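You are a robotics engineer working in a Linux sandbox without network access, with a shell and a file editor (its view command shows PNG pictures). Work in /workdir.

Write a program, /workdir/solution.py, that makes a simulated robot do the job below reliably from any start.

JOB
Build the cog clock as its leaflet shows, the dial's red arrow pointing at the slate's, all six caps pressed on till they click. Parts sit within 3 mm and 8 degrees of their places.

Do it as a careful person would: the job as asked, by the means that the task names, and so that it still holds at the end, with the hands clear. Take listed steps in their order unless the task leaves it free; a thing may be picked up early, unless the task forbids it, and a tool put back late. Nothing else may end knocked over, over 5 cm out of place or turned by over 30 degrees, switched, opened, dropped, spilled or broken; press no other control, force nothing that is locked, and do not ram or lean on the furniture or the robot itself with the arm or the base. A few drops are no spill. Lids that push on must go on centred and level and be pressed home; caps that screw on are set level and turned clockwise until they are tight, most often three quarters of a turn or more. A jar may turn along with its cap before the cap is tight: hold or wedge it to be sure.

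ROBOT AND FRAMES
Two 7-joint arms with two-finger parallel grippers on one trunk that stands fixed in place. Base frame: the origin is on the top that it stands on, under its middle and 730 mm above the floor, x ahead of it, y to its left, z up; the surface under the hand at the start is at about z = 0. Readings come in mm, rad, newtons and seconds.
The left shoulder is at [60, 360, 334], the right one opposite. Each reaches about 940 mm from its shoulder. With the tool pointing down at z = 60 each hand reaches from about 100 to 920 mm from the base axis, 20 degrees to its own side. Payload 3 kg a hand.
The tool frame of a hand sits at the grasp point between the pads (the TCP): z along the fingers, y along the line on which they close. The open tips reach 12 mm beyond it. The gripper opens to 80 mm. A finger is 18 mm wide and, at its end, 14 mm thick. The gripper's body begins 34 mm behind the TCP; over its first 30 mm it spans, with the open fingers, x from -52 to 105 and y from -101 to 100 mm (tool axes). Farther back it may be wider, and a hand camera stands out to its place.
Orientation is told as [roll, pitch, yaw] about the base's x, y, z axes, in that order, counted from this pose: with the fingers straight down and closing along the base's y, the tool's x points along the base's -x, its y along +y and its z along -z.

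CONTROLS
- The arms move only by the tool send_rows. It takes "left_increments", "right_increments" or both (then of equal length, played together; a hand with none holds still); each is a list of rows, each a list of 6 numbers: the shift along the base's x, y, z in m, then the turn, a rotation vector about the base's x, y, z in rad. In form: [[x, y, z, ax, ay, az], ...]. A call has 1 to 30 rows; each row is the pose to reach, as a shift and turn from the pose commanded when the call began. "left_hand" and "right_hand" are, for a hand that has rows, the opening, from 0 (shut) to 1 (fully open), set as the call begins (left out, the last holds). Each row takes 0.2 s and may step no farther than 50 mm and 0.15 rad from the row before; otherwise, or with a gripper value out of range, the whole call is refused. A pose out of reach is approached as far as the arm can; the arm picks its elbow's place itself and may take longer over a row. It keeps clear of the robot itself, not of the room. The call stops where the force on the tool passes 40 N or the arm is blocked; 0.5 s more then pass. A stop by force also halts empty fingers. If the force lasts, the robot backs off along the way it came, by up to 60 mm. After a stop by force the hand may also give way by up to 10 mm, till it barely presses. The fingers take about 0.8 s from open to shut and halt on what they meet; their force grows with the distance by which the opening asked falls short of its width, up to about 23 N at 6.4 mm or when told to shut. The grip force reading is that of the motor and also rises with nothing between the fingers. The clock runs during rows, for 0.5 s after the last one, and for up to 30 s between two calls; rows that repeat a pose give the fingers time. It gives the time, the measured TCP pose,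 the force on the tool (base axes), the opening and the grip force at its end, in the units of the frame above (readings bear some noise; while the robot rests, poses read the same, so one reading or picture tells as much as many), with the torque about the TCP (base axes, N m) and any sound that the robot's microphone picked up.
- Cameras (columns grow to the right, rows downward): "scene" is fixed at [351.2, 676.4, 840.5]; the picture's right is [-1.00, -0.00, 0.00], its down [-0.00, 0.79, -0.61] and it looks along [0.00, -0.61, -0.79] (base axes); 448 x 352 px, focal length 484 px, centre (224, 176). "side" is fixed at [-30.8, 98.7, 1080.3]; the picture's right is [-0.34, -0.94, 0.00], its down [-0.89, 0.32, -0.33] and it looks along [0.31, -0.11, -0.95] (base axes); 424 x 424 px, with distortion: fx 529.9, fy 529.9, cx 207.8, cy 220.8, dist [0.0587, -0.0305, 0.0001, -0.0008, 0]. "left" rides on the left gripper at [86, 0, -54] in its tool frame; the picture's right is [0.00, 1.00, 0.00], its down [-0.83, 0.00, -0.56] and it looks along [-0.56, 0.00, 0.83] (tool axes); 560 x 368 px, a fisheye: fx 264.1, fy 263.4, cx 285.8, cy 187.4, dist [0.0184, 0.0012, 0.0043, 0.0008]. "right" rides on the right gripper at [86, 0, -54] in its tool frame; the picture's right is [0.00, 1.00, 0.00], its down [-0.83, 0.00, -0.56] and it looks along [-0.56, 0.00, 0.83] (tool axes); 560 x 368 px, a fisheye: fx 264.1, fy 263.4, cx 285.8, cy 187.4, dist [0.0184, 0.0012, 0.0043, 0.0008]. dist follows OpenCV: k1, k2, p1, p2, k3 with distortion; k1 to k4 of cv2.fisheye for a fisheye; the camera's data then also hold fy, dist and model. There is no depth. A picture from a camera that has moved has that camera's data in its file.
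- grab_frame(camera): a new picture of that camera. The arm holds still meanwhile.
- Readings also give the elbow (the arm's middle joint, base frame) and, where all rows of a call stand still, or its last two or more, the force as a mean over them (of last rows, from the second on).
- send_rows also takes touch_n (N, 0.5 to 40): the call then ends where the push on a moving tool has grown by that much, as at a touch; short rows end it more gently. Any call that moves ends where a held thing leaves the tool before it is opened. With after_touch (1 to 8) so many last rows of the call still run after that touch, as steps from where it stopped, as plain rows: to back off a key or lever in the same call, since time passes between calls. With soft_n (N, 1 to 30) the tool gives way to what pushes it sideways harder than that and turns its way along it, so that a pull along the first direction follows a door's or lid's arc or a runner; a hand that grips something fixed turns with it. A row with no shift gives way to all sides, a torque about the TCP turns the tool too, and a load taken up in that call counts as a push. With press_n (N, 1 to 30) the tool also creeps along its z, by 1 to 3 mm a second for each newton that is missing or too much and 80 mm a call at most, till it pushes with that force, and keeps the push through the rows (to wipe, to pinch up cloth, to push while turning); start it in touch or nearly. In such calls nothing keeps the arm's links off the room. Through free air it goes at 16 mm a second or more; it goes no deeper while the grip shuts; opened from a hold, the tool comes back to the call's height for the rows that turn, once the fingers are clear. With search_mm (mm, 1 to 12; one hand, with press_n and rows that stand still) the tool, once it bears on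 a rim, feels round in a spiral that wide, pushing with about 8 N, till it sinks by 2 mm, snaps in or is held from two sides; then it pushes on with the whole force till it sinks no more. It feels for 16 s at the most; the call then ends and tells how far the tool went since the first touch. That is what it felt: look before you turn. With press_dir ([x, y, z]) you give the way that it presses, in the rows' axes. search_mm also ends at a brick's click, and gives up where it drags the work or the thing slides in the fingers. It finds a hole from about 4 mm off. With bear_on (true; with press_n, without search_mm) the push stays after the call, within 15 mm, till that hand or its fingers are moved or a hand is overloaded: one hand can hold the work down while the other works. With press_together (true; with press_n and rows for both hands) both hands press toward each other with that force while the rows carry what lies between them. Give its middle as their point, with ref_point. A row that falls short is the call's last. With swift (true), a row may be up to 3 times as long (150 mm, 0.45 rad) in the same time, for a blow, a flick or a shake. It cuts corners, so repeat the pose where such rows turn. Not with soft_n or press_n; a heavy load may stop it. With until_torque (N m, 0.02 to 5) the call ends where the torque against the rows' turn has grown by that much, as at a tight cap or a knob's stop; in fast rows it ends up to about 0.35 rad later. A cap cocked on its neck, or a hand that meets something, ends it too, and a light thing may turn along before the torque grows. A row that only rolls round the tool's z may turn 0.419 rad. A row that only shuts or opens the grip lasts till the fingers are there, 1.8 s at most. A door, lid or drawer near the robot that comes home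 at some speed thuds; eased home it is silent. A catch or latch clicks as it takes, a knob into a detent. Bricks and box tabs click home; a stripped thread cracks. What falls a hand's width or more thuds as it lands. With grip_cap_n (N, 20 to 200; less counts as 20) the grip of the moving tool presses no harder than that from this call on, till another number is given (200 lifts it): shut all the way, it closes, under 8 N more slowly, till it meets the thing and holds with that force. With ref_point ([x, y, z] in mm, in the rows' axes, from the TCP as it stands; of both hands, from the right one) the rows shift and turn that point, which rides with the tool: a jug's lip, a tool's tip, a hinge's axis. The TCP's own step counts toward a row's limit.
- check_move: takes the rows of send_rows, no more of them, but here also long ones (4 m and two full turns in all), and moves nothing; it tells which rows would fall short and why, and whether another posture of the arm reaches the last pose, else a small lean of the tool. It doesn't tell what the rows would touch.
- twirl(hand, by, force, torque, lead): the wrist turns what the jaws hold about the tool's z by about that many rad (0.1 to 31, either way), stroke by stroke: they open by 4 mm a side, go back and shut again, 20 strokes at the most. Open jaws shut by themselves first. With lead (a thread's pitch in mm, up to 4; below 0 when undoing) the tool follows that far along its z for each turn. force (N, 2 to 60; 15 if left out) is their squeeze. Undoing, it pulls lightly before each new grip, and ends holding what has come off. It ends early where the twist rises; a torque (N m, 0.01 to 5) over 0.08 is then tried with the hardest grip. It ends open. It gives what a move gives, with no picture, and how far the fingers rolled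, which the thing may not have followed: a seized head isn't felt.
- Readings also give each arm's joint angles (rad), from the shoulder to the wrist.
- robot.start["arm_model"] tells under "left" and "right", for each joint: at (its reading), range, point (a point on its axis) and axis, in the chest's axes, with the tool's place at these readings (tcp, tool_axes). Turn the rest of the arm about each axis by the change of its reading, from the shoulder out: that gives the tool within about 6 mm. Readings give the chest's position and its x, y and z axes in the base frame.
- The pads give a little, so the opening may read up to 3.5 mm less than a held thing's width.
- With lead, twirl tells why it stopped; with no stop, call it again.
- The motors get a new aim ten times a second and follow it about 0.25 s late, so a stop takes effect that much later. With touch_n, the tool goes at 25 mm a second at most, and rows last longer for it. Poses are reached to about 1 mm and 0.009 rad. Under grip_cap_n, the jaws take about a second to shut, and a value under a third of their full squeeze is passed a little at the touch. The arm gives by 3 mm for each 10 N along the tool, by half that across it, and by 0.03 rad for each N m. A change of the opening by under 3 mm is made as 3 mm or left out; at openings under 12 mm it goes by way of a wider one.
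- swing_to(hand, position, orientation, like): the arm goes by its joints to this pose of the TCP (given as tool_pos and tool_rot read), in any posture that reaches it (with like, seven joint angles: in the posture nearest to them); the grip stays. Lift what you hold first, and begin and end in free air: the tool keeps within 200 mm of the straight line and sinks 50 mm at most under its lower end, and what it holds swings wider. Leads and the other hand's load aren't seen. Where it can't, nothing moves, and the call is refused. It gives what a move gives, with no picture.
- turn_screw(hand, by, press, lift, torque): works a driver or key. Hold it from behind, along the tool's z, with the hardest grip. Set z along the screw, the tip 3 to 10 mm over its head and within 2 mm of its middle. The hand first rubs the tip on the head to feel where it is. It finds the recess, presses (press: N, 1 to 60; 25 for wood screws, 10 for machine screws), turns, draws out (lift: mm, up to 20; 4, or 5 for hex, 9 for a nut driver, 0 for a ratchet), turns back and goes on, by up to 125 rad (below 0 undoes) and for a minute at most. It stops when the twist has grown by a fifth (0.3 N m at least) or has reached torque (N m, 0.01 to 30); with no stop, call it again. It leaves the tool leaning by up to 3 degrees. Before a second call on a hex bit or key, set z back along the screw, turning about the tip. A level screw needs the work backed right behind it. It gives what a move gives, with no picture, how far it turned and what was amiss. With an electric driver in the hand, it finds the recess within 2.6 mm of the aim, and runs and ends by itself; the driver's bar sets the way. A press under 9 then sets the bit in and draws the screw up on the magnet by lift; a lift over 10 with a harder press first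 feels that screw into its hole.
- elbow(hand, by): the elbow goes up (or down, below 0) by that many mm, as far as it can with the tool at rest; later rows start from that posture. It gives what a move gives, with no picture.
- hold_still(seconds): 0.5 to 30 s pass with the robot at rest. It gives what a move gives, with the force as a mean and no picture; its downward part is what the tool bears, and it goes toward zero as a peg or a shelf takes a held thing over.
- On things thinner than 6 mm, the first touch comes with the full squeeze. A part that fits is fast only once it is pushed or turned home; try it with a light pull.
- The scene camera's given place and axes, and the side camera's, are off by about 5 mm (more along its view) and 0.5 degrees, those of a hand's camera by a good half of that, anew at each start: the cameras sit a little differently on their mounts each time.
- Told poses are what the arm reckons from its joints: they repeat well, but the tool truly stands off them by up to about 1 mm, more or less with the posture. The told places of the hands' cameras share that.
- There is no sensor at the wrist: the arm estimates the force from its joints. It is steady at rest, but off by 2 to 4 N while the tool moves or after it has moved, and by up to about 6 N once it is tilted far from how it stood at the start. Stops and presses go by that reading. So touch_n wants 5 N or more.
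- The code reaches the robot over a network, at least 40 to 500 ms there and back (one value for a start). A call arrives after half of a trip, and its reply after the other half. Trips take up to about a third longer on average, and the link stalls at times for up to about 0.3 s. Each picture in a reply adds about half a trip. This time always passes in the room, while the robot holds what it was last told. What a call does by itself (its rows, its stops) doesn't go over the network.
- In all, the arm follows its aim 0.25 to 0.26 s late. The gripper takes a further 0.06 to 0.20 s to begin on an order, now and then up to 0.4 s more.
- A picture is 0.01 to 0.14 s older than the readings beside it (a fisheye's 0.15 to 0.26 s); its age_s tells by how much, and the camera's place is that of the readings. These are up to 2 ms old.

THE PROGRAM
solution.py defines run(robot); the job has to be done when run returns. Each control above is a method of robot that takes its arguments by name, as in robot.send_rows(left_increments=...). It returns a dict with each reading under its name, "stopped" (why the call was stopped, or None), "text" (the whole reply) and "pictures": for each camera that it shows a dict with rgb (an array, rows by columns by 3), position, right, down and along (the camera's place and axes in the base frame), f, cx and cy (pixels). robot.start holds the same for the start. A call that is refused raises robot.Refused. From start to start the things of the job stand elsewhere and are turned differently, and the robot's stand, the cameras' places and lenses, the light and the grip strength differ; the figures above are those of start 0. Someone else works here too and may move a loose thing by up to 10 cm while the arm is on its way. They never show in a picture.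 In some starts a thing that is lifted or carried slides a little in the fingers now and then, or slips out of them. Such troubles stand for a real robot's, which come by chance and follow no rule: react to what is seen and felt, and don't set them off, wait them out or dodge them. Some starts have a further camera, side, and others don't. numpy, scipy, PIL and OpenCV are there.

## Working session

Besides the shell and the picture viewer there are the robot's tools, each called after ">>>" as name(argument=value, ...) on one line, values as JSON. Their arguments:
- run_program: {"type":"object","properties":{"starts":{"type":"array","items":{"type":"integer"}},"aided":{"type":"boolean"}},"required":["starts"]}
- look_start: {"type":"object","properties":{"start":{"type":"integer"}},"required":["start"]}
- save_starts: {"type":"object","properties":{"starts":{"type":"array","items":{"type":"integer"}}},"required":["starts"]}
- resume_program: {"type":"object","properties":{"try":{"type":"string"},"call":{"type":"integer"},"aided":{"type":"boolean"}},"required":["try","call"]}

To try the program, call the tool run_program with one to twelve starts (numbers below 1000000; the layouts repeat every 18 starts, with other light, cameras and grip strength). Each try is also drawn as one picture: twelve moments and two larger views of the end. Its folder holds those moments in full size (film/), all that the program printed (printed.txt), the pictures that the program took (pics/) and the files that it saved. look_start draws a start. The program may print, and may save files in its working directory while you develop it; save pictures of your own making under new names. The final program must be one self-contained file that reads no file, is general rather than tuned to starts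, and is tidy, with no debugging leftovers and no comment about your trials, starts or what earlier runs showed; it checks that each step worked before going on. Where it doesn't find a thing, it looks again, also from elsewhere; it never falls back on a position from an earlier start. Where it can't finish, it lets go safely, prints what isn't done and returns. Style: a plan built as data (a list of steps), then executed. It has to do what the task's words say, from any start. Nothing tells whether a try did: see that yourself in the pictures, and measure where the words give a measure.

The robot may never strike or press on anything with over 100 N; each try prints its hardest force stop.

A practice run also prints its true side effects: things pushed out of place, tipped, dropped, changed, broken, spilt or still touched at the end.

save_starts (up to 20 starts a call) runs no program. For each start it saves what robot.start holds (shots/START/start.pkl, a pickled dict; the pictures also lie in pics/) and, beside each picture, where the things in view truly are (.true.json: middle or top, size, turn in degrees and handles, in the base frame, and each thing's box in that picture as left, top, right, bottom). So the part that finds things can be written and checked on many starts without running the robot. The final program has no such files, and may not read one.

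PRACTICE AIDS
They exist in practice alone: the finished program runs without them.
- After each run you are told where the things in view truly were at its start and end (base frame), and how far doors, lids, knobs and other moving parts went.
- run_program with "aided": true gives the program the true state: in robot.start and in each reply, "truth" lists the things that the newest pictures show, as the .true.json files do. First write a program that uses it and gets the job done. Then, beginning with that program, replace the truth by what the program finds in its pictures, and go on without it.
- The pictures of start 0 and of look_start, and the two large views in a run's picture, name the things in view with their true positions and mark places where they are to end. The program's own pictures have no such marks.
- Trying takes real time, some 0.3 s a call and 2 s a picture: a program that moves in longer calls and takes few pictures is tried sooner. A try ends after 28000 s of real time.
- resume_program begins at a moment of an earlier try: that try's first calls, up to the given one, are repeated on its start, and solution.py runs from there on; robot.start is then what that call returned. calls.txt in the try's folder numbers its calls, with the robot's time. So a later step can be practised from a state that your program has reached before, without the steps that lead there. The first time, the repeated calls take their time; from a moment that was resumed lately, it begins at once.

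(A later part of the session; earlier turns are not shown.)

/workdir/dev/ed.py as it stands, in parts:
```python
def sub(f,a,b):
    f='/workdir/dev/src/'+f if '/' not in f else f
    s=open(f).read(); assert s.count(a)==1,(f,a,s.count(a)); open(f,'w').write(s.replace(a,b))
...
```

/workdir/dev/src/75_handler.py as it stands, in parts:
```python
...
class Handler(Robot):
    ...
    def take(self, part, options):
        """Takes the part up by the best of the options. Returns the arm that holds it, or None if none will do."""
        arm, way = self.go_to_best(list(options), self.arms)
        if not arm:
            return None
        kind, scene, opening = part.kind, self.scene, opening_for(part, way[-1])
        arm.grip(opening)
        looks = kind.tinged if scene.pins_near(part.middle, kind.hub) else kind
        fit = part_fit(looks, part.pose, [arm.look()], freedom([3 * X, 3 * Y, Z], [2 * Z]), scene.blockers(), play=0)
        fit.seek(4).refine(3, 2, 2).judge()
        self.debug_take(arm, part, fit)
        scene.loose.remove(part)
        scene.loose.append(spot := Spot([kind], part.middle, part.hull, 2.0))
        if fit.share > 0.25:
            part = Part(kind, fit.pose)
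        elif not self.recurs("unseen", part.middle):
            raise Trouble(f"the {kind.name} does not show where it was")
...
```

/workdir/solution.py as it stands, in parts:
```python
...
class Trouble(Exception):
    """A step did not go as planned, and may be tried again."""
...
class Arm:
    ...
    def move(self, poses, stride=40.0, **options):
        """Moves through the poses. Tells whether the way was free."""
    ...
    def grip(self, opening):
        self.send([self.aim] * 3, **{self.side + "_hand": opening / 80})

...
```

```bash
cd /workdir; for s in 1503 585 117 1071 9 1485; do echo == $s; grep -v "check (row" runs/073_start$s/log.txt | sed "s/[',]//g" | cut -c1-190; done
```

```text
== 1503
 stock 36 18 slate [313.9 -1.1 24.0] -90.2
STEP 36 [151.9 -301.6 17.0] t 48 cpu 6
 examine 49 p11 [151.9 -301.6 17.0] 10 -> (cap [154.2 -300.5 18.0] tilt 0) 1s
 take 63 cap 2736 None  11s
 take 83 cap 2712 None  5s
 push 83 cap [154.2 -300.5 18.0] False 0s
 examine 100 p13 [259.9 -279.5 17.0] 10 -> (dial [258.6 -278.3 18.0] tilt 0) 2s
  pre right open 27.0 place [-8.1 -0.3 11.6] lean 50 yaw 64 p14 sh0.72 d[0.7 -0.0]
 take 110 dial 288 (right 15.0 hub [-6.9 0.0 11.3] tilt 50 yaw 64 j [0.2 -0.0 2.7]) p14 sh0.72 d[0.7 -0.0] 9s
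  # 113 send_rows {touch_n: 7} [382.1 -490.2 19.4] F [-0.9 1.3 0.7] w 15.0 touch 
 aside 115 [380.0 -493.8 6.2] tilt 0
STEP 115 [154.2 -300.5 18.0] t 166 cpu 35
  pre right open 27.2 place [-7.6 0.5 11.2] lean 56 yaw 30 p15 sh0.67 d[-0.1 0.1]
  # 129 send_rows {right_hand: 0.0} [160.9 -296.6 33.1] F [0.9 0.4 -0.3] w 0.0 the held thing left the tool 
  TROUBLE the fingers did not close squarely on the cap
STEP 132 [154.2 -300.5 18.0] t 198 cpu 45
 examine 147 p17 [154.2 -300.5 18.0] 10 -> None 1s
END 153 p17 t 224 cpu 46
== 585
 stock 36 18 slate [314.6 -0.4 24.0] -90.0
STEP 36 [153.1 -299.9 17.0] t 42 cpu 6
 examine 49 p11 [153.1 -299.9 17.0] 10 -> None 1s
END 55 p11 t 68 cpu 8
== 117
 stock 36 18 slate [314.0 -1.1 24.0] -90.0
STEP 36 [151.4 -303.1 17.0] t 45 cpu 6
 examine 49 p11 [151.4 -303.1 17.0] 10 -> (cap [154.0 -301.0 18.0] tilt 0) 1s
 take 58 cap 2760 None  11s
 take 73 cap 2784 None  5s
 push 73 cap [154.0 -301.0 18.0] False 0s
 examine 90 p13 [256.6 -280.0 17.0] 10 -> (dial [258.5 -278.7 18.0] tilt 0) 2s
  pre right open 26.6 place [-8.3 0.4 11.3] lean 50 yaw 65 p14 sh0.62 d[0.6 0.1]
 take 100 dial 288 (right 14.8 hub [-7.7 0.0 11.3] tilt 50 yaw 64 j [0.2 -0.1 2.7]) p14 sh0.62 d[0.6 0.1] 9s
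  # 103 send_rows {touch_n: 7} [378.8 -486.8 19.7] F [0.1 -0.2 1.5] w 14.8 touch 
 aside 105 [377.0 -490.0 6.2] tilt 0
STEP 105 [154.0 -301.0 18.0] t 156 cpu 35
  pre left open 27.4 place [-8.3 -0.2 11.8] lean 56 yaw 31 p15 sh0.56 d[-0.7 -0.7]
 take 143 cap 2760 (left 14.8 hub [-8.0 -0.0 12.2] tilt 56 yaw 31 j [0.9 0.2 1.7]) p15 sh0.56 d[-0.7 -0.7] 11s
 aside 149 [376.5 449.7 6.5] tilt 4
END 155 p15 t 221 cpu 50
== 1071
 stock 36 18 slate [315.0 -0.5 24.0] -90.0
STEP 36 [153.3 -303.1 17.0] t 49 cpu 6
 examine 49 p11 [153.3 -303.1 17.0] 10 -> (cap [155.8 -300.3 18.0] tilt 0) 1s
 take 83 cap 2736 None  12s
 take 125 cap 2784 None  6s
 push 125 cap [155.8 -300.3 18.0] False 0s
 examine 142 p13 [260.4 -279.4 17.0] 10 -> (dial [260.3 -278.0 18.0] tilt 0) 1s
  pre right open 27.5 place [-8.0 -0.2 11.2] lean 50 yaw 65 p14 sh0.54 d[0.1 0.5]
 take 152 dial 288 (right 14.9 hub [-8.2 -0.0 11.3] tilt 50 yaw 65 j [0.2 -0.1 2.7]) p14 sh0.54 d[0.1 0.5] 9s
 aside 157 [378.9 -493.6 6.1] tilt 0
STEP 157 [155.8 -300.3 18.0] t 206 cpu 37
  pre right open 26.9 place [-8.0 0.1 11.6] lean 56 yaw 34 p15 sh0.57 d[-0.3 0.2]
 take 172 cap 2736 (right 14.7 hub [-8.4 0.0 11.6] tilt 56 yaw 34 j [0.3 -0.1 2.9]) p15 sh0.57 d[-0.3 0.2] 10s
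 aside 179 [339.1 -193.5 18.5] tilt 4
END 185 p15 t 259 cpu 48
== 9
 stock 36 19 slate [315.2 0.6 24.0] -90.0
STEP 36 [152.8 -300.4 17.0] t 48 cpu 6
 examine 49 p11 [152.8 -300.4 17.0] 10 -> (cap [155.2 -299.1 18.0] tilt 0) 2s
 take 74 cap 2784 None  12s
 take 93 cap 2784 None  6s
 push 93 cap [155.2 -299.1 18.0] False 0s
 examine 110 p13 [259.4 -276.6 17.0] 10 -> (dial [259.5 -276.9 18.0] tilt 0) 1s
  pre right open 27.0 place [-8.1 -0.3 11.6] lean 50 yaw 79 p14 sh0.56 d[0.3 0.4]
 take 120 dial 288 (right 14.8 hub [-7.0 -0.0 11.2] tilt 50 yaw 80 j [0.2 -0.0 2.8]) p14 sh0.56 d[0.3 0.4] 9s
  # 123 send_rows {touch_n: 7} [377.7 -484.2 24.2] F [-0.3 2.2 1.1] w 14.8 touch 
 aside 125 [377.7 -488.3 6.1] tilt 0
STEP 125 [155.2 -299.1 18.0] t 168 cpu 37
  pre right open 26.6 place [-7.6 0.5 11.0] lean 56 yaw 31 p15 sh0.51 d[-0.1 0.2]
 take 140 cap 2784 (right 14.8 hub [-8.1 0.0 12.0] tilt 56 yaw 30 j [0.3 -0.1 2.9]) p15 sh0.51 d[-0.1 0.2] 11s
 aside 147 [337.3 -208.5 18.5] tilt 4
END 153 p15 t 217 cpu 49
== 1485
 stock 36 18 slate [316.5 1.2 24.0] -90.2
STEP 36 [153.5 -299.6 17.0] t 45 cpu 6
 examine 49 p11 [153.5 -299.6 17.0] 10 -> (cap [155.9 -298.6 18.0] tilt 0) 1s
 take 89 cap 2688 None  12s
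 take 115 cap 2688 None  6s
 push 115 cap [155.9 -298.6 18.0] False 0s
 examine 132 p13 [260.1 -276.5 17.0] 10 -> (dial [260.2 -276.3 18.0] tilt 0) 2s
  pre right open 26.9 place [-8.0 -0.4 10.9] lean 50 yaw 79 p14 sh0.80 d[1.3 0.1]
 take 142 dial 288 (right 14.7 hub [-6.7 0.0 10.5] tilt 50 yaw 79 j [0.2 -0.0 2.8]) p14 sh0.80 d[1.3 0.1] 9s
  # 145 send_rows {touch_n: 7} [382.0 -487.2 19.8] F [-0.4 1.1 2.3] w 14.5 touch 
 aside 147 [382.0 -491.0 6.2] tilt 0
STEP 147 [155.9 -298.6 18.0] t 173 cpu 37
  pre right open 27.5 place [-8.4 0.4 11.5] lean 56 yaw 35 p15 sh0.67 d[-0.2 0.1]
 take 162 cap 2688 (right 14.5 hub [-7.9 -0.0 12.0] tilt 56 yaw 35 j [0.3 -0.1 2.9]) p15 sh0.67 d[-0.2 0.1] 10s
  # 167 send_rows {touch_n: 7} [324.2 -194.9 32.1] F [-3.0 -0.2 1.4] w 14.5 touch 
 aside 169 [322.0 -190.9 18.5] tilt 4
END 175 p15 t 225 cpu 48
```

```bash
cd /workdir/dev && cat > e1.py <<'EOF'
from ed import *
sub('75_handler.py','''            arm.grip(opening)
            arm.move(way[:1])
            raise Trouble(f"the fingers did not close''','''            spot.spread = 24
            arm.grip(opening)
            arm.move(way[:1])
            raise Trouble(f"the fingers did not close''')
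EOF
python e1.py && rm e1.py && cd .. && python dev/build.py final && python -m py_compile solution.py && awk 'length>130{print FILENAME": "FNR}' solution.py; grep -n "debug\|log(\|open(\|pickle\|truth" solution.py; wc -l solution.py; cp solution.py dev/final_074.py; rm -rf dev/src_074; cp -r dev/src dev/src_074
```

```text
404:        logs = np.log(cv2.GaussianBlur(rgb, (0, 0), 0.7) + 4)
2304 solution.py
```

>>> run_program(starts=[1602,1603,1604,1605,1606,1607,1608,1609,1610,1611,1612,1613])

```text
start 1602: the program ran to its end; ended at 2249 s after 1343 calls; force stops 0; side effects: none; picture: runs/074_start1602/film.png
truly, at the start (base frame, mm): slate plaque middle [361.0, 34.0, 52.0], turned -4.0 degrees; big brass wheel middle [384.0, 304.0, 18.0], turned 28.0 degrees; copper wheel middle [486.0, 318.0, 18.0], turned 174.0 degrees; short spacer middle [205.0, 263.0, 17.0], turned -36.0 degrees; big steel wheel middle [543.0, -335.0, 13.0], turned -148.0 degrees; teal wheel middle [423.0, -290.0, 18.0], turned 10.0 degrees; short spacer middle [212.0, 296.0, 17.0], turned 179.0 degrees; small brass wheel middle [505.0, 210.0, 18.0], turned -4.0 degrees; middle spacer middle [271.0, 327.0, 22.0], turned -117.0 degrees; tall spacer middle [155.0, 176.0, 15.0], turned -78.0 degrees; clock dial middle [335.0, -292.0, 18.0], turned -90.0 degrees; hour hand middle [284.0, -117.0, 17.0], turned -49.0 degrees; minute hand middle [185.0, -56.0, 5.0], turned 90.0 degrees; pearl cap middle [195.0, 126.0, 18.0], turned -55.0 degrees; pearl cap middle [197.0, -199.0, 18.0], turned -54.0 degrees; pearl cap middle [217.0, 198.0, 18.0], turned 56.0 degrees
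truly, at the end (base frame, mm): slate plaque middle [364.0, 36.0, 52.0], turned -4.0 degrees; big brass wheel middle [302.0, 71.0, 30.0], turned 116.0 degrees; copper wheel middle [286.0, 18.0, 40.0], turned 139.0 degrees; short spacer middle [286.0, 18.0, 29.0], turned -19.0 degrees; big steel wheel middle [423.0, -1.0, 30.0], turned 140.0 degrees; teal wheel middle [442.0, 48.0, 40.0], turned -6.0 degrees; short spacer middle [442.0, 48.0, 29.0], turned -105.0 degrees; small brass wheel middle [417.0, 85.0, 50.0], turned -4.0 degrees; middle spacer middle [417.0, 85.0, 34.0], turned -112.0 degrees; tall spacer middle [364.0, 37.0, 39.0], turned -82.0 degrees; clock dial middle [364.0, 36.0, 60.0], turned -3.0 degrees; hour hand middle [355.0, 43.0, 71.0], turned 53.0 degrees; minute hand middle [379.0, 44.0, 80.0], turned -64.0 degrees; pearl cap middle [286.0, 18.0, 52.0], turned -30.0 degrees; pearl cap middle [364.0, 36.0, 91.0], turned -45.0 degrees; pearl cap middle [423.0, -2.0, 42.0], turned 85.0 degrees
big steel wheel: the big steel wheel has slid too far in the fingers
short spacer: the short spacer has jammed or tipped on its pin
short spacer: the short spacer does not show where it was
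short spacer: the short spacer does not show where it was
short spacer: the fingers did not close squarely on the short spacer
short spacer: the fingers did not close squarely on the short spacer
The clock is built.

start 1603: the program ran to its end; ended at 3032 s after 2241 calls; force stops 0; side effects: none; picture: runs/074_start1603/film.png
truly, at the start (base frame, mm): slate plaque middle [365.0, 0.0, 52.0], turned -90.0 degrees; big brass wheel middle [472.0, 306.0, 18.0], turned 164.0 degrees; copper wheel middle [460.0, 200.0, 18.0], turned -90.0 degrees; short spacer middle [135.0, 211.0, 5.0], turned -165.0 degrees; big steel wheel middle [489.0, -315.0, 18.0], turned -92.0 degrees; teal wheel middle [476.0, -168.0, 18.0], turned 128.0 degrees; short spacer middle [218.0, 118.0, 17.0], turned 50.0 degrees; small brass wheel middle [330.0, 203.0, 18.0], turned -180.0 degrees; middle spacer middle [227.0, 327.0, 22.0], turned -142.0 degrees; tall spacer middle [154.0, 118.0, 15.0], turned 146.0 degrees; clock dial middle [335.0, -292.0, 18.0], turned -90.0 degrees; hour hand middle [147.0, -42.0, 5.0], turned -101.0 degrees; minute hand middle [140.0, 61.0, 5.0], turned -33.0 degrees; pearl cap middle [237.0, 165.0, 18.0], turned -90.0 degrees; pearl cap middle [143.0, -162.0, 6.0], turned 113.0 degrees; pearl cap middle [65.0, 158.0, 6.0], turned 98.0 degrees
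truly, at the end (base frame, mm): slate plaque middle [364.0, -2.0, 52.0], turned -90.0 degrees; big brass wheel middle [394.0, 62.0, 30.0], turned 150.0 degrees; copper wheel middle [460.0, 200.0, 18.0], turned -90.0 degrees; short spacer middle [361.0, -18.0, 29.0], turned 162.0 degrees; big steel wheel middle [330.0, -64.0, 30.0], turned 128.0 degrees; teal wheel middle [476.0, -168.0, 18.0], turned 128.0 degrees; short spacer middle [340.0, 74.0, 29.0], turned -53.0 degrees; small brass wheel middle [330.0, 203.0, 18.0], turned -180.0 degrees; middle spacer middle [416.0, -52.0, 34.0], turned -140.0 degrees; tall spacer middle [364.0, -2.0, 39.0], turned 165.0 degrees; clock dial middle [335.0, -292.0, 18.0], turned -90.0 degrees; hour hand middle [147.0, -42.0, 5.0], turned -101.0 degrees; minute hand middle [140.0, 61.0, 5.0], turned -33.0 degrees; pearl cap middle [237.0, 165.0, 18.0], turned -90.0 degrees; pearl cap middle [143.0, -162.0, 6.0], turned 113.0 degrees; pearl cap middle [65.0, 158.0, 6.0], turned 98.0 degrees
short spacer: the short spacer slipped out of the fingers
short spacer: the fingers did not close squarely on the short spacer
short spacer: the short spacer does not show where it was
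short spacer: the fingers did not close squarely on the short spacer
short spacer: the short spacer does not show where it was
short spacer: the fingers did not close squarely on the short spacer
short spacer: the short spacer does not show where it was
short spacer: the fingers did not close squarely on the short spacer
short spacer: the fingers did not close squarely on the short spacer
short spacer: the fingers did not close squarely on the short spacer
short spacer: the short spacer does not show where it was
short spacer: the fingers did not close squarely on the short spacer
short spacer: the short spacer does not show where it was
short spacer: the short spacer does not show where it was
short spacer: the fingers did not close squarely on the short spacer
short spacer: the short spacer does not show where it was
short spacer: the fingers did not close squarely on the short spacer
short spacer: the fingers did not close squarely on the short spacer
short spacer: the fingers did not close squarely on the short spacer
short spacer: the fingers did not close squarely on the short spacer
Stopping: the short spacer could not be put on the right pin.
Not done: the short spacer on the right pin.
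Not done: the teal wheel on the right pin.
Not done: the copper wheel on the left pin.
Not done: the small brass wheel on the upper right pin.
Not done: the cap on the lower right pin.
Not done: the cap on the upper left pin.
Not done: the cap on the left pin.
Not done: the cap on the right pin.
Not done: the cap on the upper right pin.
Not done: the dial on the centre pin.
Not done: the hour hand on the centre pin.
Not done: the minute hand on the centre pin.
Not done: the cap on the centre pin.

start 1604: the program ran to its end; ended at 1364 s after 1042 calls; force stops 0; side effects: none; picture: runs/074_start1604/film.png
truly, at the start (base frame, mm): slate plaque middle [391.0, -102.0, 52.0], turned 8.0 degrees; big brass wheel middle [514.0, 198.0, 18.0], turned -81.0 degrees; copper wheel middle [342.0, 214.0, 18.0], turned 164.0 degrees; short spacer middle [191.0, 145.0, 17.0], turned 132.0 degrees; big steel wheel middle [533.0, -403.0, 15.0], turned 64.0 degrees; teal wheel middle [486.0, -297.0, 18.0], turned 24.0 degrees; short spacer middle [272.0, 113.0, 17.0], turned -87.0 degrees; small brass wheel middle [381.0, 44.0, 18.0], turned -141.0 degrees; middle spacer middle [179.0, 218.0, 12.0], turned 153.0 degrees; tall spacer middle [282.0, 197.0, 27.0], turned 52.0 degrees; clock dial middle [328.0, -430.0, 18.0], turned -70.0 degrees; hour hand middle [199.0, -207.0, 17.0], turned 150.0 degrees; minute hand middle [223.0, -440.0, 17.0], turned 73.0 degrees; pearl cap middle [119.0, 34.0, 6.0], turned -37.0 degrees; pearl cap middle [151.0, -135.0, 6.0], turned -144.0 degrees; pearl cap middle [79.0, 59.0, 6.0], turned 95.0 degrees
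truly, at the end (base frame, mm): slate plaque middle [394.0, -101.0, 52.0], turned 8.0 degrees; big brass wheel middle [326.0, -80.0, 30.0], turned -53.0 degrees; copper wheel middle [322.0, -135.0, 40.0], turned -136.0 degrees; short spacer middle [469.0, -73.0, 29.0], turned 163.0 degrees; big steel wheel middle [460.0, -126.0, 30.0], turned 80.0 degrees; teal wheel middle [468.0, -73.0, 40.0], turned 8.0 degrees; short spacer middle [322.0, -135.0, 29.0], turned -139.0 degrees; small brass wheel middle [436.0, -42.0, 50.0], turned -109.0 degrees; middle spacer middle [436.0, -42.0, 34.0], turned -173.0 degrees; tall spacer middle [394.0, -101.0, 39.0], turned 60.0 degrees; clock dial middle [394.0, -101.0, 60.0], turned 7.0 degrees; hour hand middle [384.0, -96.0, 71.0], turned 65.0 degrees; minute hand middle [407.0, -90.0, 80.0], turned -52.0 degrees; pearl cap middle [436.0, -42.0, 62.0], turned -31.0 degrees; pearl cap middle [322.0, -135.0, 52.0], turned -153.0 degrees; pearl cap middle [394.0, -101.0, 91.0], turned 99.0 degrees
short spacer: the short spacer has jammed or tipped on its pin
The clock is built.

start 1605: the program ran to its end; ended at 1593 s after 1005 calls; force stops 1, the hardest at 54 N; side effects: none; picture: runs/074_start1605/film.png
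truly, at the start (base frame, mm): slate plaque middle [365.0, 0.0, 52.0], turned -90.0 degrees; big brass wheel middle [515.0, 280.0, 18.0], turned 162.0 degrees; copper wheel middle [362.0, 295.0, 18.0], turned -66.0 degrees; short spacer middle [218.0, 334.0, 17.0], turned 16.0 degrees; big steel wheel middle [511.0, -363.0, 18.0], turned -135.0 degrees; teal wheel middle [385.0, -180.0, 18.0], turned 108.0 degrees; short spacer middle [131.0, 146.0, 5.0], turned 149.0 degrees; small brass wheel middle [389.0, 175.0, 18.0], turned 67.0 degrees; middle spacer middle [305.0, 397.0, 10.0], turned 113.0 degrees; tall spacer middle [177.0, 349.0, 15.0], turned -161.0 degrees; clock dial middle [327.0, -335.0, 18.0], turned -95.0 degrees; hour hand middle [230.0, -52.0, 17.0], turned 41.0 degrees; minute hand middle [110.0, -151.0, 5.0], turned -53.0 degrees; pearl cap middle [237.0, 165.0, 18.0], turned -90.0 degrees; pearl cap middle [209.0, -200.0, 18.0], turned 5.0 degrees; pearl cap middle [253.0, 202.0, 18.0], turned 15.0 degrees
truly, at the end (base frame, mm): slate plaque middle [365.0, 2.0, 52.0], turned -90.0 degrees; big brass wheel middle [395.0, 67.0, 30.0], turned 150.0 degrees; copper wheel middle [341.0, 79.0, 40.0], turned -91.0 degrees; short spacer middle [382.0, -75.0, 29.0], turned -58.0 degrees; big steel wheel middle [331.0, -59.0, 30.0], turned -162.0 degrees; teal wheel middle [382.0, -76.0, 40.0], turned -1.0 degrees; short spacer middle [341.0, 79.0, 29.0], turned -90.0 degrees; small brass wheel middle [417.0, -47.0, 50.0], turned 30.0 degrees; middle spacer middle [417.0, -47.0, 34.0], turned 112.0 degrees; clock dial middle [365.0, 2.0, 60.0], turned -89.0 degrees; hour hand middle [371.0, 12.0, 71.0], turned -32.0 degrees; minute hand middle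 [373.0, -12.0, 80.0], turned -150.0 degrees; pearl cap middle [395.0, 66.0, 42.0], turned -59.0 degrees; pearl cap middle [331.0, -60.0, 42.0], turned -27.0 degrees; pearl cap middle [341.0, 78.0, 52.0], turned 15.0 degrees; pearl cap middle [365.0, 2.0, 91.0], turned 168.0 degrees
minute hand: the minute hand has jammed or tipped on its pin
The clock is built.

start 1606: the program ran to its end; ended at 1541 s after 1188 calls; force stops 0; side effects: none; picture: runs/074_start1606/film.png
truly, at the start (base frame, mm): slate plaque middle [424.0, -15.0, 52.0], turned -100.0 degrees; big brass wheel middle [493.0, 294.0, 18.0], turned 175.0 degrees; copper wheel middle [386.0, 161.0, 18.0], turned -175.0 degrees; short spacer middle [190.0, 311.0, 17.0], turned 49.0 degrees; big steel wheel middle [508.0, -352.0, 18.0], turned -54.0 degrees; teal wheel middle [443.0, -216.0, 18.0], turned -47.0 degrees; short spacer middle [279.0, 168.0, 17.0], turned -156.0 degrees; small brass wheel middle [387.0, 231.0, 18.0], turned -173.0 degrees; middle spacer middle [274.0, 406.0, 10.0], turned -87.0 degrees; tall spacer middle [162.0, 208.0, 15.0], turned 131.0 degrees; clock dial middle [323.0, -334.0, 18.0], turned -69.0 degrees; hour hand middle [220.0, -25.0, 17.0], turned -13.0 degrees; minute hand middle [139.0, -246.0, 5.0], turned 73.0 degrees; pearl cap middle [96.0, 170.0, 6.0], turned 20.0 degrees; pearl cap middle [207.0, -147.0, 18.0], turned 13.0 degrees; pearl cap middle [61.0, 244.0, 6.0], turned 16.0 degrees
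truly, at the end (base frame, mm): slate plaque middle [423.0, -17.0, 52.0], turned -100.0 degrees; big brass wheel middle [464.0, 40.0, 30.0], turned -160.0 degrees; copper wheel middle [413.0, 62.0, 40.0], turned -100.0 degrees; short spacer middle [426.0, -97.0, 29.0], turned -2.0 degrees; big steel wheel middle [379.0, -73.0, 30.0], turned -100.0 degrees; teal wheel middle [426.0, -97.0, 40.0], turned -100.0 degrees; short spacer middle [413.0, 62.0, 29.0], turned 16.0 degrees; small brass wheel middle [465.0, -76.0, 50.0], turned 19.0 degrees; middle spacer middle [466.0, -76.0, 34.0], turned -99.0 degrees; tall spacer middle [423.0, -17.0, 39.0], turned 136.0 degrees; clock dial middle [423.0, -17.0, 60.0], turned -99.0 degrees; hour hand middle [430.0, -9.0, 71.0], turned -43.0 degrees; minute hand middle [429.0, -33.0, 80.0], turned -160.0 degrees; pearl cap middle [426.0, -97.0, 52.0], turned 25.0 degrees; pearl cap middle [379.0, -72.0, 42.0], turned -104.0 degrees; pearl cap middle [423.0, -17.0, 91.0], turned 37.0 degrees
teal wheel: the teal wheel has slid too far in the fingers
The clock is built.

start 1607: the program ran to its end; ended at 1499 s after 1053 calls; force stops 0; side effects: none; picture: runs/074_start1607/film.png
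truly, at the start (base frame, mm): slate plaque middle [344.0, -32.0, 52.0], turned 19.0 degrees; big brass wheel middle [425.0, 274.0, 18.0], turned 164.0 degrees; copper wheel middle [454.0, 160.0, 18.0], turned -91.0 degrees; short spacer middle [260.0, 113.0, 17.0], turned 157.0 degrees; big steel wheel middle [510.0, -338.0, 17.0], turned 80.0 degrees; teal wheel middle [343.0, -238.0, 18.0], turned 146.0 degrees; short spacer middle [281.0, 306.0, 17.0], turned -166.0 degrees; small brass wheel middle [377.0, 181.0, 18.0], turned 141.0 degrees; middle spacer middle [240.0, 342.0, 10.0], turned -160.0 degrees; tall spacer middle [149.0, 239.0, 15.0], turned 11.0 degrees; clock dial middle [293.0, -366.0, 18.0], turned -169.0 degrees; hour hand middle [138.0, -25.0, 5.0], turned -89.0 degrees; minute hand middle [137.0, 34.0, 5.0], turned 117.0 degrees; pearl cap middle [249.0, 149.0, 18.0], turned 130.0 degrees; pearl cap middle [181.0, -181.0, 18.0], turned -90.0 degrees; pearl cap middle [216.0, 196.0, 18.0], turned 137.0 degrees
truly, at the end (base frame, mm): slate plaque middle [342.0, -28.0, 52.0], turned 19.0 degrees; big brass wheel middle [272.0, -20.0, 30.0], turned -161.0 degrees; copper wheel middle [278.0, -75.0, 40.0], turned -126.0 degrees; short spacer middle [278.0, -75.0, 29.0], turned 81.0 degrees; big steel wheel middle [412.0, -40.0, 30.0], turned -125.0 degrees; teal wheel middle [411.0, 13.0, 40.0], turned -161.0 degrees; short spacer middle [411.0, 13.0, 29.0], turned -104.0 degrees; small brass wheel middle [372.0, 37.0, 50.0], turned 139.0 degrees; middle spacer middle [373.0, 37.0, 34.0], turned -128.0 degrees; tall spacer middle [343.0, -28.0, 39.0], turned 30.0 degrees; clock dial middle [343.0, -28.0, 60.0], turned 21.0 degrees;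 hour hand middle [332.0, -25.0, 71.0], turned 76.0 degrees; minute hand middle [353.0, -15.0, 80.0], turned -40.0 degrees; pearl cap middle [412.0, -40.0, 42.0], turned 134.0 degrees; pearl cap middle [272.0, -20.0, 42.0], turned -124.0 degrees; pearl cap middle [278.0, -75.0, 52.0], turned 141.0 degrees
middle spacer: the middle spacer has jammed or tipped on its pin
small brass wheel: the small brass wheel slipped out of the fingers
The clock is built.

start 1608: the program ran to its end; ended at 1377 s after 1010 calls; force stops 0; side effects: none; picture: runs/074_start1608/film.png
truly, at the start (base frame, mm): slate plaque middle [412.0, -117.0, 52.0], turned 1.0 degrees; big brass wheel middle [532.0, 219.0, 15.0], turned 61.0 degrees; copper wheel middle [370.0, 199.0, 18.0], turned 90.0 degrees; short spacer middle [208.0, 203.0, 17.0], turned 22.0 degrees; big steel wheel middle [522.0, -458.0, 18.0], turned -172.0 degrees; teal wheel middle [435.0, -327.0, 18.0], turned 56.0 degrees; short spacer middle [245.0, 206.0, 17.0], turned -75.0 degrees; small brass wheel middle [378.0, 127.0, 18.0], turned -129.0 degrees; middle spacer middle [159.0, 203.0, 10.0], turned -124.0 degrees; tall spacer middle [297.0, 216.0, 27.0], turned -49.0 degrees; clock dial middle [332.0, -411.0, 18.0], turned 82.0 degrees; hour hand middle [189.0, -242.0, 17.0], turned 147.0 degrees; minute hand middle [213.0, -149.0, 17.0], turned 66.0 degrees; pearl cap middle [147.0, 121.0, 6.0], turned 64.0 degrees; pearl cap middle [58.0, -203.0, 6.0], turned -124.0 degrees; pearl cap middle [181.0, 85.0, 6.0], turned -101.0 degrees
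truly, at the end (base frame, mm): slate plaque middle [414.0, -116.0, 52.0], turned 1.0 degrees; big brass wheel middle [350.0, -87.0, 30.0], turned 1.0 degrees; copper wheel middle [338.0, -141.0, 40.0], turned 73.0 degrees; short spacer middle [492.0, -98.0, 29.0], turned 71.0 degrees; big steel wheel middle [476.0, -149.0, 30.0], turned -143.0 degrees; teal wheel middle [492.0, -98.0, 40.0], turned -90.0 degrees; short spacer middle [338.0, -141.0, 29.0], turned -165.0 degrees; small brass wheel middle [463.0, -63.0, 50.0], turned 1.0 degrees; middle spacer middle [463.0, -63.0, 34.0], turned -106.0 degrees; tall spacer middle [414.0, -116.0, 39.0], turned -53.0 degrees; clock dial middle [414.0, -116.0, 60.0], turned 1.0 degrees; hour hand middle [405.0, -110.0, 71.0], turned 58.0 degrees; minute hand middle [428.0, -107.0, 79.0], turned -59.0 degrees; pearl cap middle [476.0, -149.0, 42.0], turned -27.0 degrees; pearl cap middle [492.0, -98.0, 52.0], turned -142.0 degrees; pearl cap middle [414.0, -116.0, 91.0], turned -104.0 degrees
The clock is built.

start 1609: the program ran to its end; ended at 1612 s after 1172 calls; force stops 0; side effects: none; picture: runs/074_start1609/film.png
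truly, at the start (base frame, mm): slate plaque middle [357.0, -22.0, 52.0], turned -91.0 degrees; big brass wheel middle [447.0, 287.0, 18.0], turned -91.0 degrees; copper wheel middle [454.0, 201.0, 18.0], turned 1.0 degrees; short spacer middle [197.0, 111.0, 17.0], turned -155.0 degrees; big steel wheel middle [543.0, -353.0, 6.0], turned -142.0 degrees; teal wheel middle [406.0, -221.0, 18.0], turned -54.0 degrees; short spacer middle [246.0, 114.0, 17.0], turned 174.0 degrees; small brass wheel middle [354.0, 196.0, 18.0], turned 172.0 degrees; middle spacer middle [271.0, 232.0, 22.0], turned 128.0 degrees; tall spacer middle [324.0, 373.0, 8.0], turned -12.0 degrees; clock dial middle [322.0, -314.0, 18.0], turned -91.0 degrees; hour hand middle [239.0, -312.0, 17.0], turned 123.0 degrees; minute hand middle [237.0, 23.0, 17.0], turned 136.0 degrees; pearl cap middle [160.0, 255.0, 6.0], turned 13.0 degrees; pearl cap middle [183.0, -157.0, 18.0], turned 57.0 degrees; pearl cap middle [217.0, 214.0, 18.0], turned 84.0 degrees
truly, at the end (base frame, mm): slate plaque middle [360.0, -22.0, 52.0], turned -91.0 degrees; big brass wheel middle [391.0, 42.0, 30.0], turned -91.0 degrees; copper wheel middle [337.0, 55.0, 40.0], turned -90.0 degrees; short spacer middle [376.0, -100.0, 29.0], turned -155.0 degrees; big steel wheel middle [325.0, -83.0, 30.0], turned -91.0 degrees; teal wheel middle [376.0, -100.0, 40.0], turned 1.0 degrees; short spacer middle [337.0, 55.0, 29.0], turned 71.0 degrees; small brass wheel middle [411.0, -72.0, 50.0], turned 150.0 degrees; middle spacer middle [411.0, -72.0, 34.0], turned 126.0 degrees; tall spacer middle [360.0, -22.0, 39.0], turned 39.0 degrees; clock dial middle [360.0, -22.0, 60.0], turned -90.0 degrees; hour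 hand middle [366.0, -13.0, 71.0], turned -33.0 degrees; minute hand middle [368.0, -36.0, 80.0], turned -151.0 degrees; pearl cap middle [375.0, -100.0, 52.0], turned 0.0 degrees; pearl cap middle [391.0, 42.0, 42.0], turned 57.0 degrees; pearl cap middle [337.0, 55.0, 52.0], turned 98.0 degrees
The clock is built.

start 1610: the program ran to its end; ended at 1755 s after 1178 calls; force stops 0; side effects: none; picture: runs/074_start1610/film.png
truly, at the start (base frame, mm): slate plaque middle [371.0, 19.0, 52.0], turned -88.0 degrees; big brass wheel middle [423.0, 360.0, 18.0], turned 165.0 degrees; copper wheel middle [380.0, 231.0, 18.0], turned -61.0 degrees; short spacer middle [165.0, 447.0, 5.0], turned 161.0 degrees; big steel wheel middle [385.0, -294.0, 18.0], turned 96.0 degrees; teal wheel middle [499.0, -206.0, 6.0], turned 81.0 degrees; short spacer middle [159.0, 272.0, 17.0], turned -40.0 degrees; small brass wheel middle [302.0, 254.0, 18.0], turned -106.0 degrees; middle spacer middle [161.0, 173.0, 22.0], turned -87.0 degrees; tall spacer middle [91.0, 203.0, 15.0], turned -8.0 degrees; clock dial middle [285.0, -242.0, 18.0], turned -90.0 degrees; hour hand middle [33.0, -218.0, 5.0], turned 47.0 degrees; minute hand middle [181.0, 72.0, 17.0], turned 127.0 degrees; pearl cap middle [37.0, 198.0, 6.0], turned 49.0 degrees; pearl cap middle [173.0, -56.0, 18.0], turned 117.0 degrees; pearl cap middle [5.0, 236.0, 6.0], turned 105.0 degrees
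truly, at the end (base frame, mm): slate plaque middle [368.0, 18.0, 52.0], turned -88.0 degrees; big brass wheel middle [396.0, 82.0, 30.0], turned 152.0 degrees; copper wheel middle [342.0, 93.0, 40.0], turned -88.0 degrees; short spacer middle [387.0, -60.0, 29.0], turned 50.0 degrees; big steel wheel middle [335.0, -45.0, 30.0], turned -17.0 degrees; teal wheel middle [387.0, -60.0, 40.0], turned 92.0 degrees; short spacer middle [341.0, 93.0, 29.0], turned -85.0 degrees; small brass wheel middle [421.0, -31.0, 50.0], turned -90.0 degrees; middle spacer middle [421.0, -31.0, 34.0], turned -72.0 degrees; tall spacer middle [368.0, 18.0, 39.0], turned -6.0 degrees; clock dial middle [368.0, 17.0, 60.0], turned -89.0 degrees; hour hand middle [373.0, 27.0, 71.0], turned -31.0 degrees; minute hand middle [377.0, 3.0, 80.0], turned -148.0 degrees; pearl cap middle [387.0, -60.0, 52.0], turned 30.0 degrees; pearl cap middle [396.0, 83.0, 42.0], turned 118.0 degrees; pearl cap middle [368.0, 18.0, 91.0], turned 154.0 degrees
short spacer: the short spacer has jammed or tipped on its pin
The clock is built.

start 1611: the program ran to its end; ended at 1809 s after 1399 calls; force stops 0; side effects: none; picture: runs/074_start1611/film.png
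truly, at the start (base frame, mm): slate plaque middle [315.0, 0.0, 52.0], turned -90.0 degrees; big brass wheel middle [330.0, 300.0, 18.0], turned -123.0 degrees; copper wheel middle [402.0, 171.0, 18.0], turned -103.0 degrees; short spacer middle [153.0, 156.0, 17.0], turned -19.0 degrees; big steel wheel middle [457.0, -331.0, 18.0], turned -93.0 degrees; teal wheel middle [427.0, -235.0, 18.0], turned -17.0 degrees; short spacer middle [158.0, 200.0, 17.0], turned -77.0 degrees; small brass wheel middle [315.0, 190.0, 18.0], turned -90.0 degrees; middle spacer middle [131.0, 248.0, 10.0], turned -68.0 degrees; tall spacer middle [103.0, 168.0, 15.0], turned 104.0 degrees; clock dial middle [259.0, -278.0, 18.0], turned 155.0 degrees; hour hand middle [112.0, 46.0, 5.0], turned -128.0 degrees; minute hand middle [173.0, -52.0, 17.0], turned -167.0 degrees; pearl cap middle [63.0, 159.0, 6.0], turned -140.0 degrees; pearl cap middle [187.0, -144.0, 18.0], turned 114.0 degrees; pearl cap middle [-29.0, 111.0, 6.0], turned -106.0 degrees
truly, at the end (base frame, mm): slate plaque middle [313.0, 1.0, 52.0], turned -90.0 degrees; big brass wheel middle [343.0, 65.0, 30.0], turned -93.0 degrees; copper wheel middle [289.0, 77.0, 40.0], turned -162.0 degrees; short spacer middle [289.0, 77.0, 29.0], turned 102.0 degrees; big steel wheel middle [278.0, -61.0, 30.0], turned -18.0 degrees; teal wheel middle [329.0, -77.0, 40.0], turned -90.0 degrees; short spacer middle [329.0, -77.0, 29.0], turned -79.0 degrees; small brass wheel middle [364.0, -49.0, 50.0], turned -91.0 degrees; middle spacer middle [364.0, -49.0, 34.0], turned -110.0 degrees; tall spacer middle [313.0, 1.0, 39.0], turned 93.0 degrees; clock dial middle [312.0, 1.0, 60.0], turned -90.0 degrees; hour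 hand middle [318.0, 10.0, 71.0], turned -33.0 degrees; minute hand middle [321.0, -14.0, 80.0], turned -151.0 degrees; pearl cap middle [289.0, 77.0, 52.0], turned -125.0 degrees; pearl cap middle [278.0, -61.0, 42.0], turned 67.0 degrees; pearl cap middle [329.0, -77.0, 52.0], turned -37.0 degrees
tall spacer: the tall spacer does not show where it was
The clock is built.

start 1612: the program ran to its end; ended at 1691 s after 1185 calls; force stops 1, the hardest at 40 N; side effects: none; picture: runs/074_start1612/film.png
truly, at the start (base frame, mm): slate plaque middle [397.0, -93.0, 52.0], turned 12.0 degrees; big brass wheel middle [344.0, 86.0, 18.0], turned 6.0 degrees; copper wheel middle [497.0, 187.0, 18.0], turned 2.0 degrees; short spacer middle [182.0, 313.0, 8.0], turned 94.0 degrees; big steel wheel middle [523.0, -344.0, 17.0], turned -45.0 degrees; teal wheel middle [422.0, -323.0, 18.0], turned 119.0 degrees; short spacer middle [257.0, 288.0, 17.0], turned 127.0 degrees; small brass wheel middle [353.0, 267.0, 18.0], turned 19.0 degrees; middle spacer middle [290.0, 403.0, 10.0], turned -54.0 degrees; tall spacer middle [299.0, 301.0, 27.0], turned 78.0 degrees; clock dial middle [307.0, -277.0, 18.0], turned 92.0 degrees; hour hand middle [237.0, 97.0, 17.0], turned -39.0 degrees; minute hand middle [136.0, -55.0, 5.0], turned 127.0 degrees; pearl cap middle [125.0, 136.0, 6.0], turned -97.0 degrees; pearl cap middle [205.0, -188.0, 18.0], turned 78.0 degrees; pearl cap middle [260.0, 231.0, 18.0], turned 53.0 degrees
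truly, at the end (base frame, mm): slate plaque middle [398.0, -97.0, 52.0], turned 12.0 degrees; big brass wheel middle [329.0, -81.0, 30.0], turned 12.0 degrees; copper wheel middle [329.0, -136.0, 40.0], turned 12.0 degrees; short spacer middle [471.0, -64.0, 29.0], turned 180.0 degrees; big steel wheel middle [466.0, -118.0, 30.0], turned 84.0 degrees; teal wheel middle [471.0, -65.0, 40.0], turned -78.0 degrees; short spacer middle [328.0, -136.0, 29.0], turned 70.0 degrees; small brass wheel middle [436.0, -36.0, 50.0], turned 11.0 degrees; middle spacer middle [436.0, -36.0, 34.0], turned -28.0 degrees; tall spacer middle [398.0, -97.0, 39.0], turned 83.0 degrees; clock dial middle [398.0, -97.0, 60.0], turned 11.0 degrees; hour hand middle [388.0, -93.0, 71.0], turned 70.0 degrees; minute hand middle [410.0, -86.0, 80.0], turned -48.0 degrees; pearl cap middle [471.0, -64.0, 52.0], turned -104.0 degrees; pearl cap middle [466.0, -117.0, 42.0], turned 105.0 degrees; pearl cap middle [436.0, -36.0, 62.0], turned 65.0 degrees
middle spacer: the middle spacer has jammed or tipped on its pin
hour hand: the hour hand has jammed or tipped on its pin
The clock is built.

start 1613: the program ran to its end; ended at 1500 s after 1136 calls; force stops 0; side effects: none; picture: runs/074_start1613/film.png
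truly, at the start (base frame, mm): slate plaque middle [365.0, 0.0, 52.0], turned -90.0 degrees; big brass wheel middle [445.0, 283.0, 18.0], turned 20.0 degrees; copper wheel middle [411.0, 187.0, 18.0], turned 106.0 degrees; short spacer middle [193.0, 174.0, 17.0], turned 23.0 degrees; big steel wheel middle [463.0, -350.0, 18.0], turned 78.0 degrees; teal wheel middle [462.0, -227.0, 18.0], turned -34.0 degrees; short spacer middle [228.0, 403.0, 5.0], turned 171.0 degrees; small brass wheel middle [492.0, 64.0, 18.0], turned -74.0 degrees; middle spacer middle [204.0, 283.0, 22.0], turned 118.0 degrees; tall spacer middle [215.0, 219.0, 27.0], turned 173.0 degrees; clock dial middle [335.0, -292.0, 18.0], turned -90.0 degrees; hour hand middle [203.0, -316.0, 17.0], turned -130.0 degrees; minute hand middle [205.0, -53.0, 17.0], turned -67.0 degrees; pearl cap middle [220.0, 125.0, 18.0], turned 61.0 degrees; pearl cap middle [263.0, 193.0, 18.0], turned 103.0 degrees; pearl cap middle [87.0, -125.0, 6.0], turned 112.0 degrees
truly, at the end (base frame, mm): slate plaque middle [364.0, 1.0, 52.0], turned -90.0 degrees; big brass wheel middle [394.0, 65.0, 30.0], turned 31.0 degrees; copper wheel middle [339.0, 77.0, 40.0], turned 55.0 degrees; short spacer middle [340.0, 78.0, 29.0], turned 4.0 degrees; big steel wheel middle [330.0, -61.0, 30.0], turned 126.0 degrees; teal wheel middle [381.0, -77.0, 40.0], turned 1.0 degrees; short spacer middle [382.0, -77.0, 29.0], turned 147.0 degrees; small brass wheel middle [416.0, -48.0, 50.0], turned -90.0 degrees; middle spacer middle [416.0, -48.0, 34.0], turned 120.0 degrees; tall spacer middle [364.0, 2.0, 39.0], turned 175.0 degrees; clock dial middle [364.0, 1.0, 60.0], turned -88.0 degrees; hour hand middle [370.0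, 10.0, 71.0], turned -34.0 degrees; minute hand middle [373.0, -13.0, 80.0], turned -149.0 degrees; pearl cap middle [331.0, -61.0, 42.0], turned 46.0 degrees; pearl cap middle [416.0, -48.0, 62.0], turned 167.0 degrees; pearl cap middle [340.0, 77.0, 52.0], turned 88.0 degrees
cap: the cap slipped out of the fingers
The clock is built.
```

```bash
cd /workdir; ls runs/074_start1603/pics/*.png | wc -l; cat dev/pn.py; ls runs/074_start1603/pics/*.png | sed 's/.*\///;s/.png//' | tr '\n' ' ' | cut -c1-1500
```

```text
321
import sys,cv2,numpy as np,glob
# pn.py run a b [cols]: contact sheet of the pictures whose file number lies in a..b ; or pn.py run n,n,n
d='/workdir/runs/'+sys.argv[1]
F=sorted((f for f in glob.glob(f'{d}/pics/*.png') if '/000_' not in f),key=lambda f:int(f.split('/')[-1].split('_')[0]))
num=lambda f:int(f.split('/')[-1].split('_')[0])
if ',' in sys.argv[2]: S=[int(x) for x in sys.argv[2].split(',') if x]; F=[f for f in F if num(f) in S]; c=int(sys.argv[3]) if len(sys.argv)>3 else 3
else: F=[f for f in F if int(sys.argv[2])<=num(f)<=int(sys.argv[3])]; c=int(sys.argv[4]) if len(sys.argv)>4 else 3
ims=[]
for f in F:
    im=cv2.imread(f); im=(255*(im/255.)**0.75).astype(np.uint8)
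    cv2.putText(im,f.split('/')[-1],(4,16),0,0.5,(0,255,255),1,cv2.LINE_AA); ims.append(im)
c=min(c,len(ims))
while len(ims)%c: ims.append(ims[0]*0)
cv2.imwrite('/workdir/view/a.png',np.vstack([np.hstack(ims[i:i+c]) for i in range(0,len(ims),c)]))
000_left 000_right 000_scene 000_side 009_left 013_left 017_left 020_left 029_right 032_right 036_right 039_right 043_right 051_right 059_right 070_right 082_right 091_right 095_right 1004_left 1009_left 1016_left 1023_left 1030_left 1038_left 1045_left 1052_left 1059_left 1062_left 1069_left 1074_left 1086_left 1093_left 109_left 1107_right 1116_right 1123_right 1133_right 1150_left 1154_left 1158_left 1162_left 1171_right 1176_right 117_left 1180_right 1185_right 1189_right 1195_right 1200_right 1211_left 1216_left 1222_left 1229_left 1236_left 1243_left 1246_left 1253_left 1256_left 1264_left 1271_left 127_left 1283_right 1286_right 1298_left 1303_left 1307_left 1311_left 1315_left 1324_right 1330_right 1334_right 1338_right 1342_right 1347_right 1352_right 1362_left 1367_left 1373_left 1385_right 1388_right 139_left 1400_left 1406_left 1410_left 1414_left 1418_left 1427_right 1431_right 1435_right 1439_right 1443_right 1448_right 1453_right 1463_left 1468_left 1474_left 1481_left 1488_left 148_left 1491_left 1495_left 1502_left 1509_left 1516_left 151_left 1523_left 1526_left 1533_left 1545_right 1552_right 1559_right 1566_right 1579_left 1591_right 1603_left 160_left 1615_right 1622_right 1629_right 1632_right 1639_right 1647_right 1655_right 1662_right 1669_right 1676_right 1683_right 168_left 1690_right 1695_right 1710_right 1717_right 1724_right 1732_right 1741_right 1752_right 1759_right 1774_left 1783_left 178_left 1790_left 1793_left 1801_left 1815_right 1832_left 
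```

```bash
cd /workdir && ls runs/074_start1603/pics/*.png | sed 's/.*\///;s/.png//' | sort -n | sed -n '40,90p' | tr '\n' ' '; python dev/pn.py 074_start1603 385 520 4
```

```text
280_left 291_left 299_left 302_left 311_left 324_right 337_left 345_left 360_right 379_right 386_right 394_right 406_left 411_left 417_left 422_left 426_left 435_right 440_right 444_right 449_right 453_right 458_right 463_right 473_left 478_left 485_left 497_right 501_right 513_left 518_left 522_left 526_left 530_left 540_right 544_right 548_right 552_right 556_right 561_right 566_right 577_left 582_left 588_left 595_left 603_left 606_left 609_left 616_left 623_left 631_left 
```

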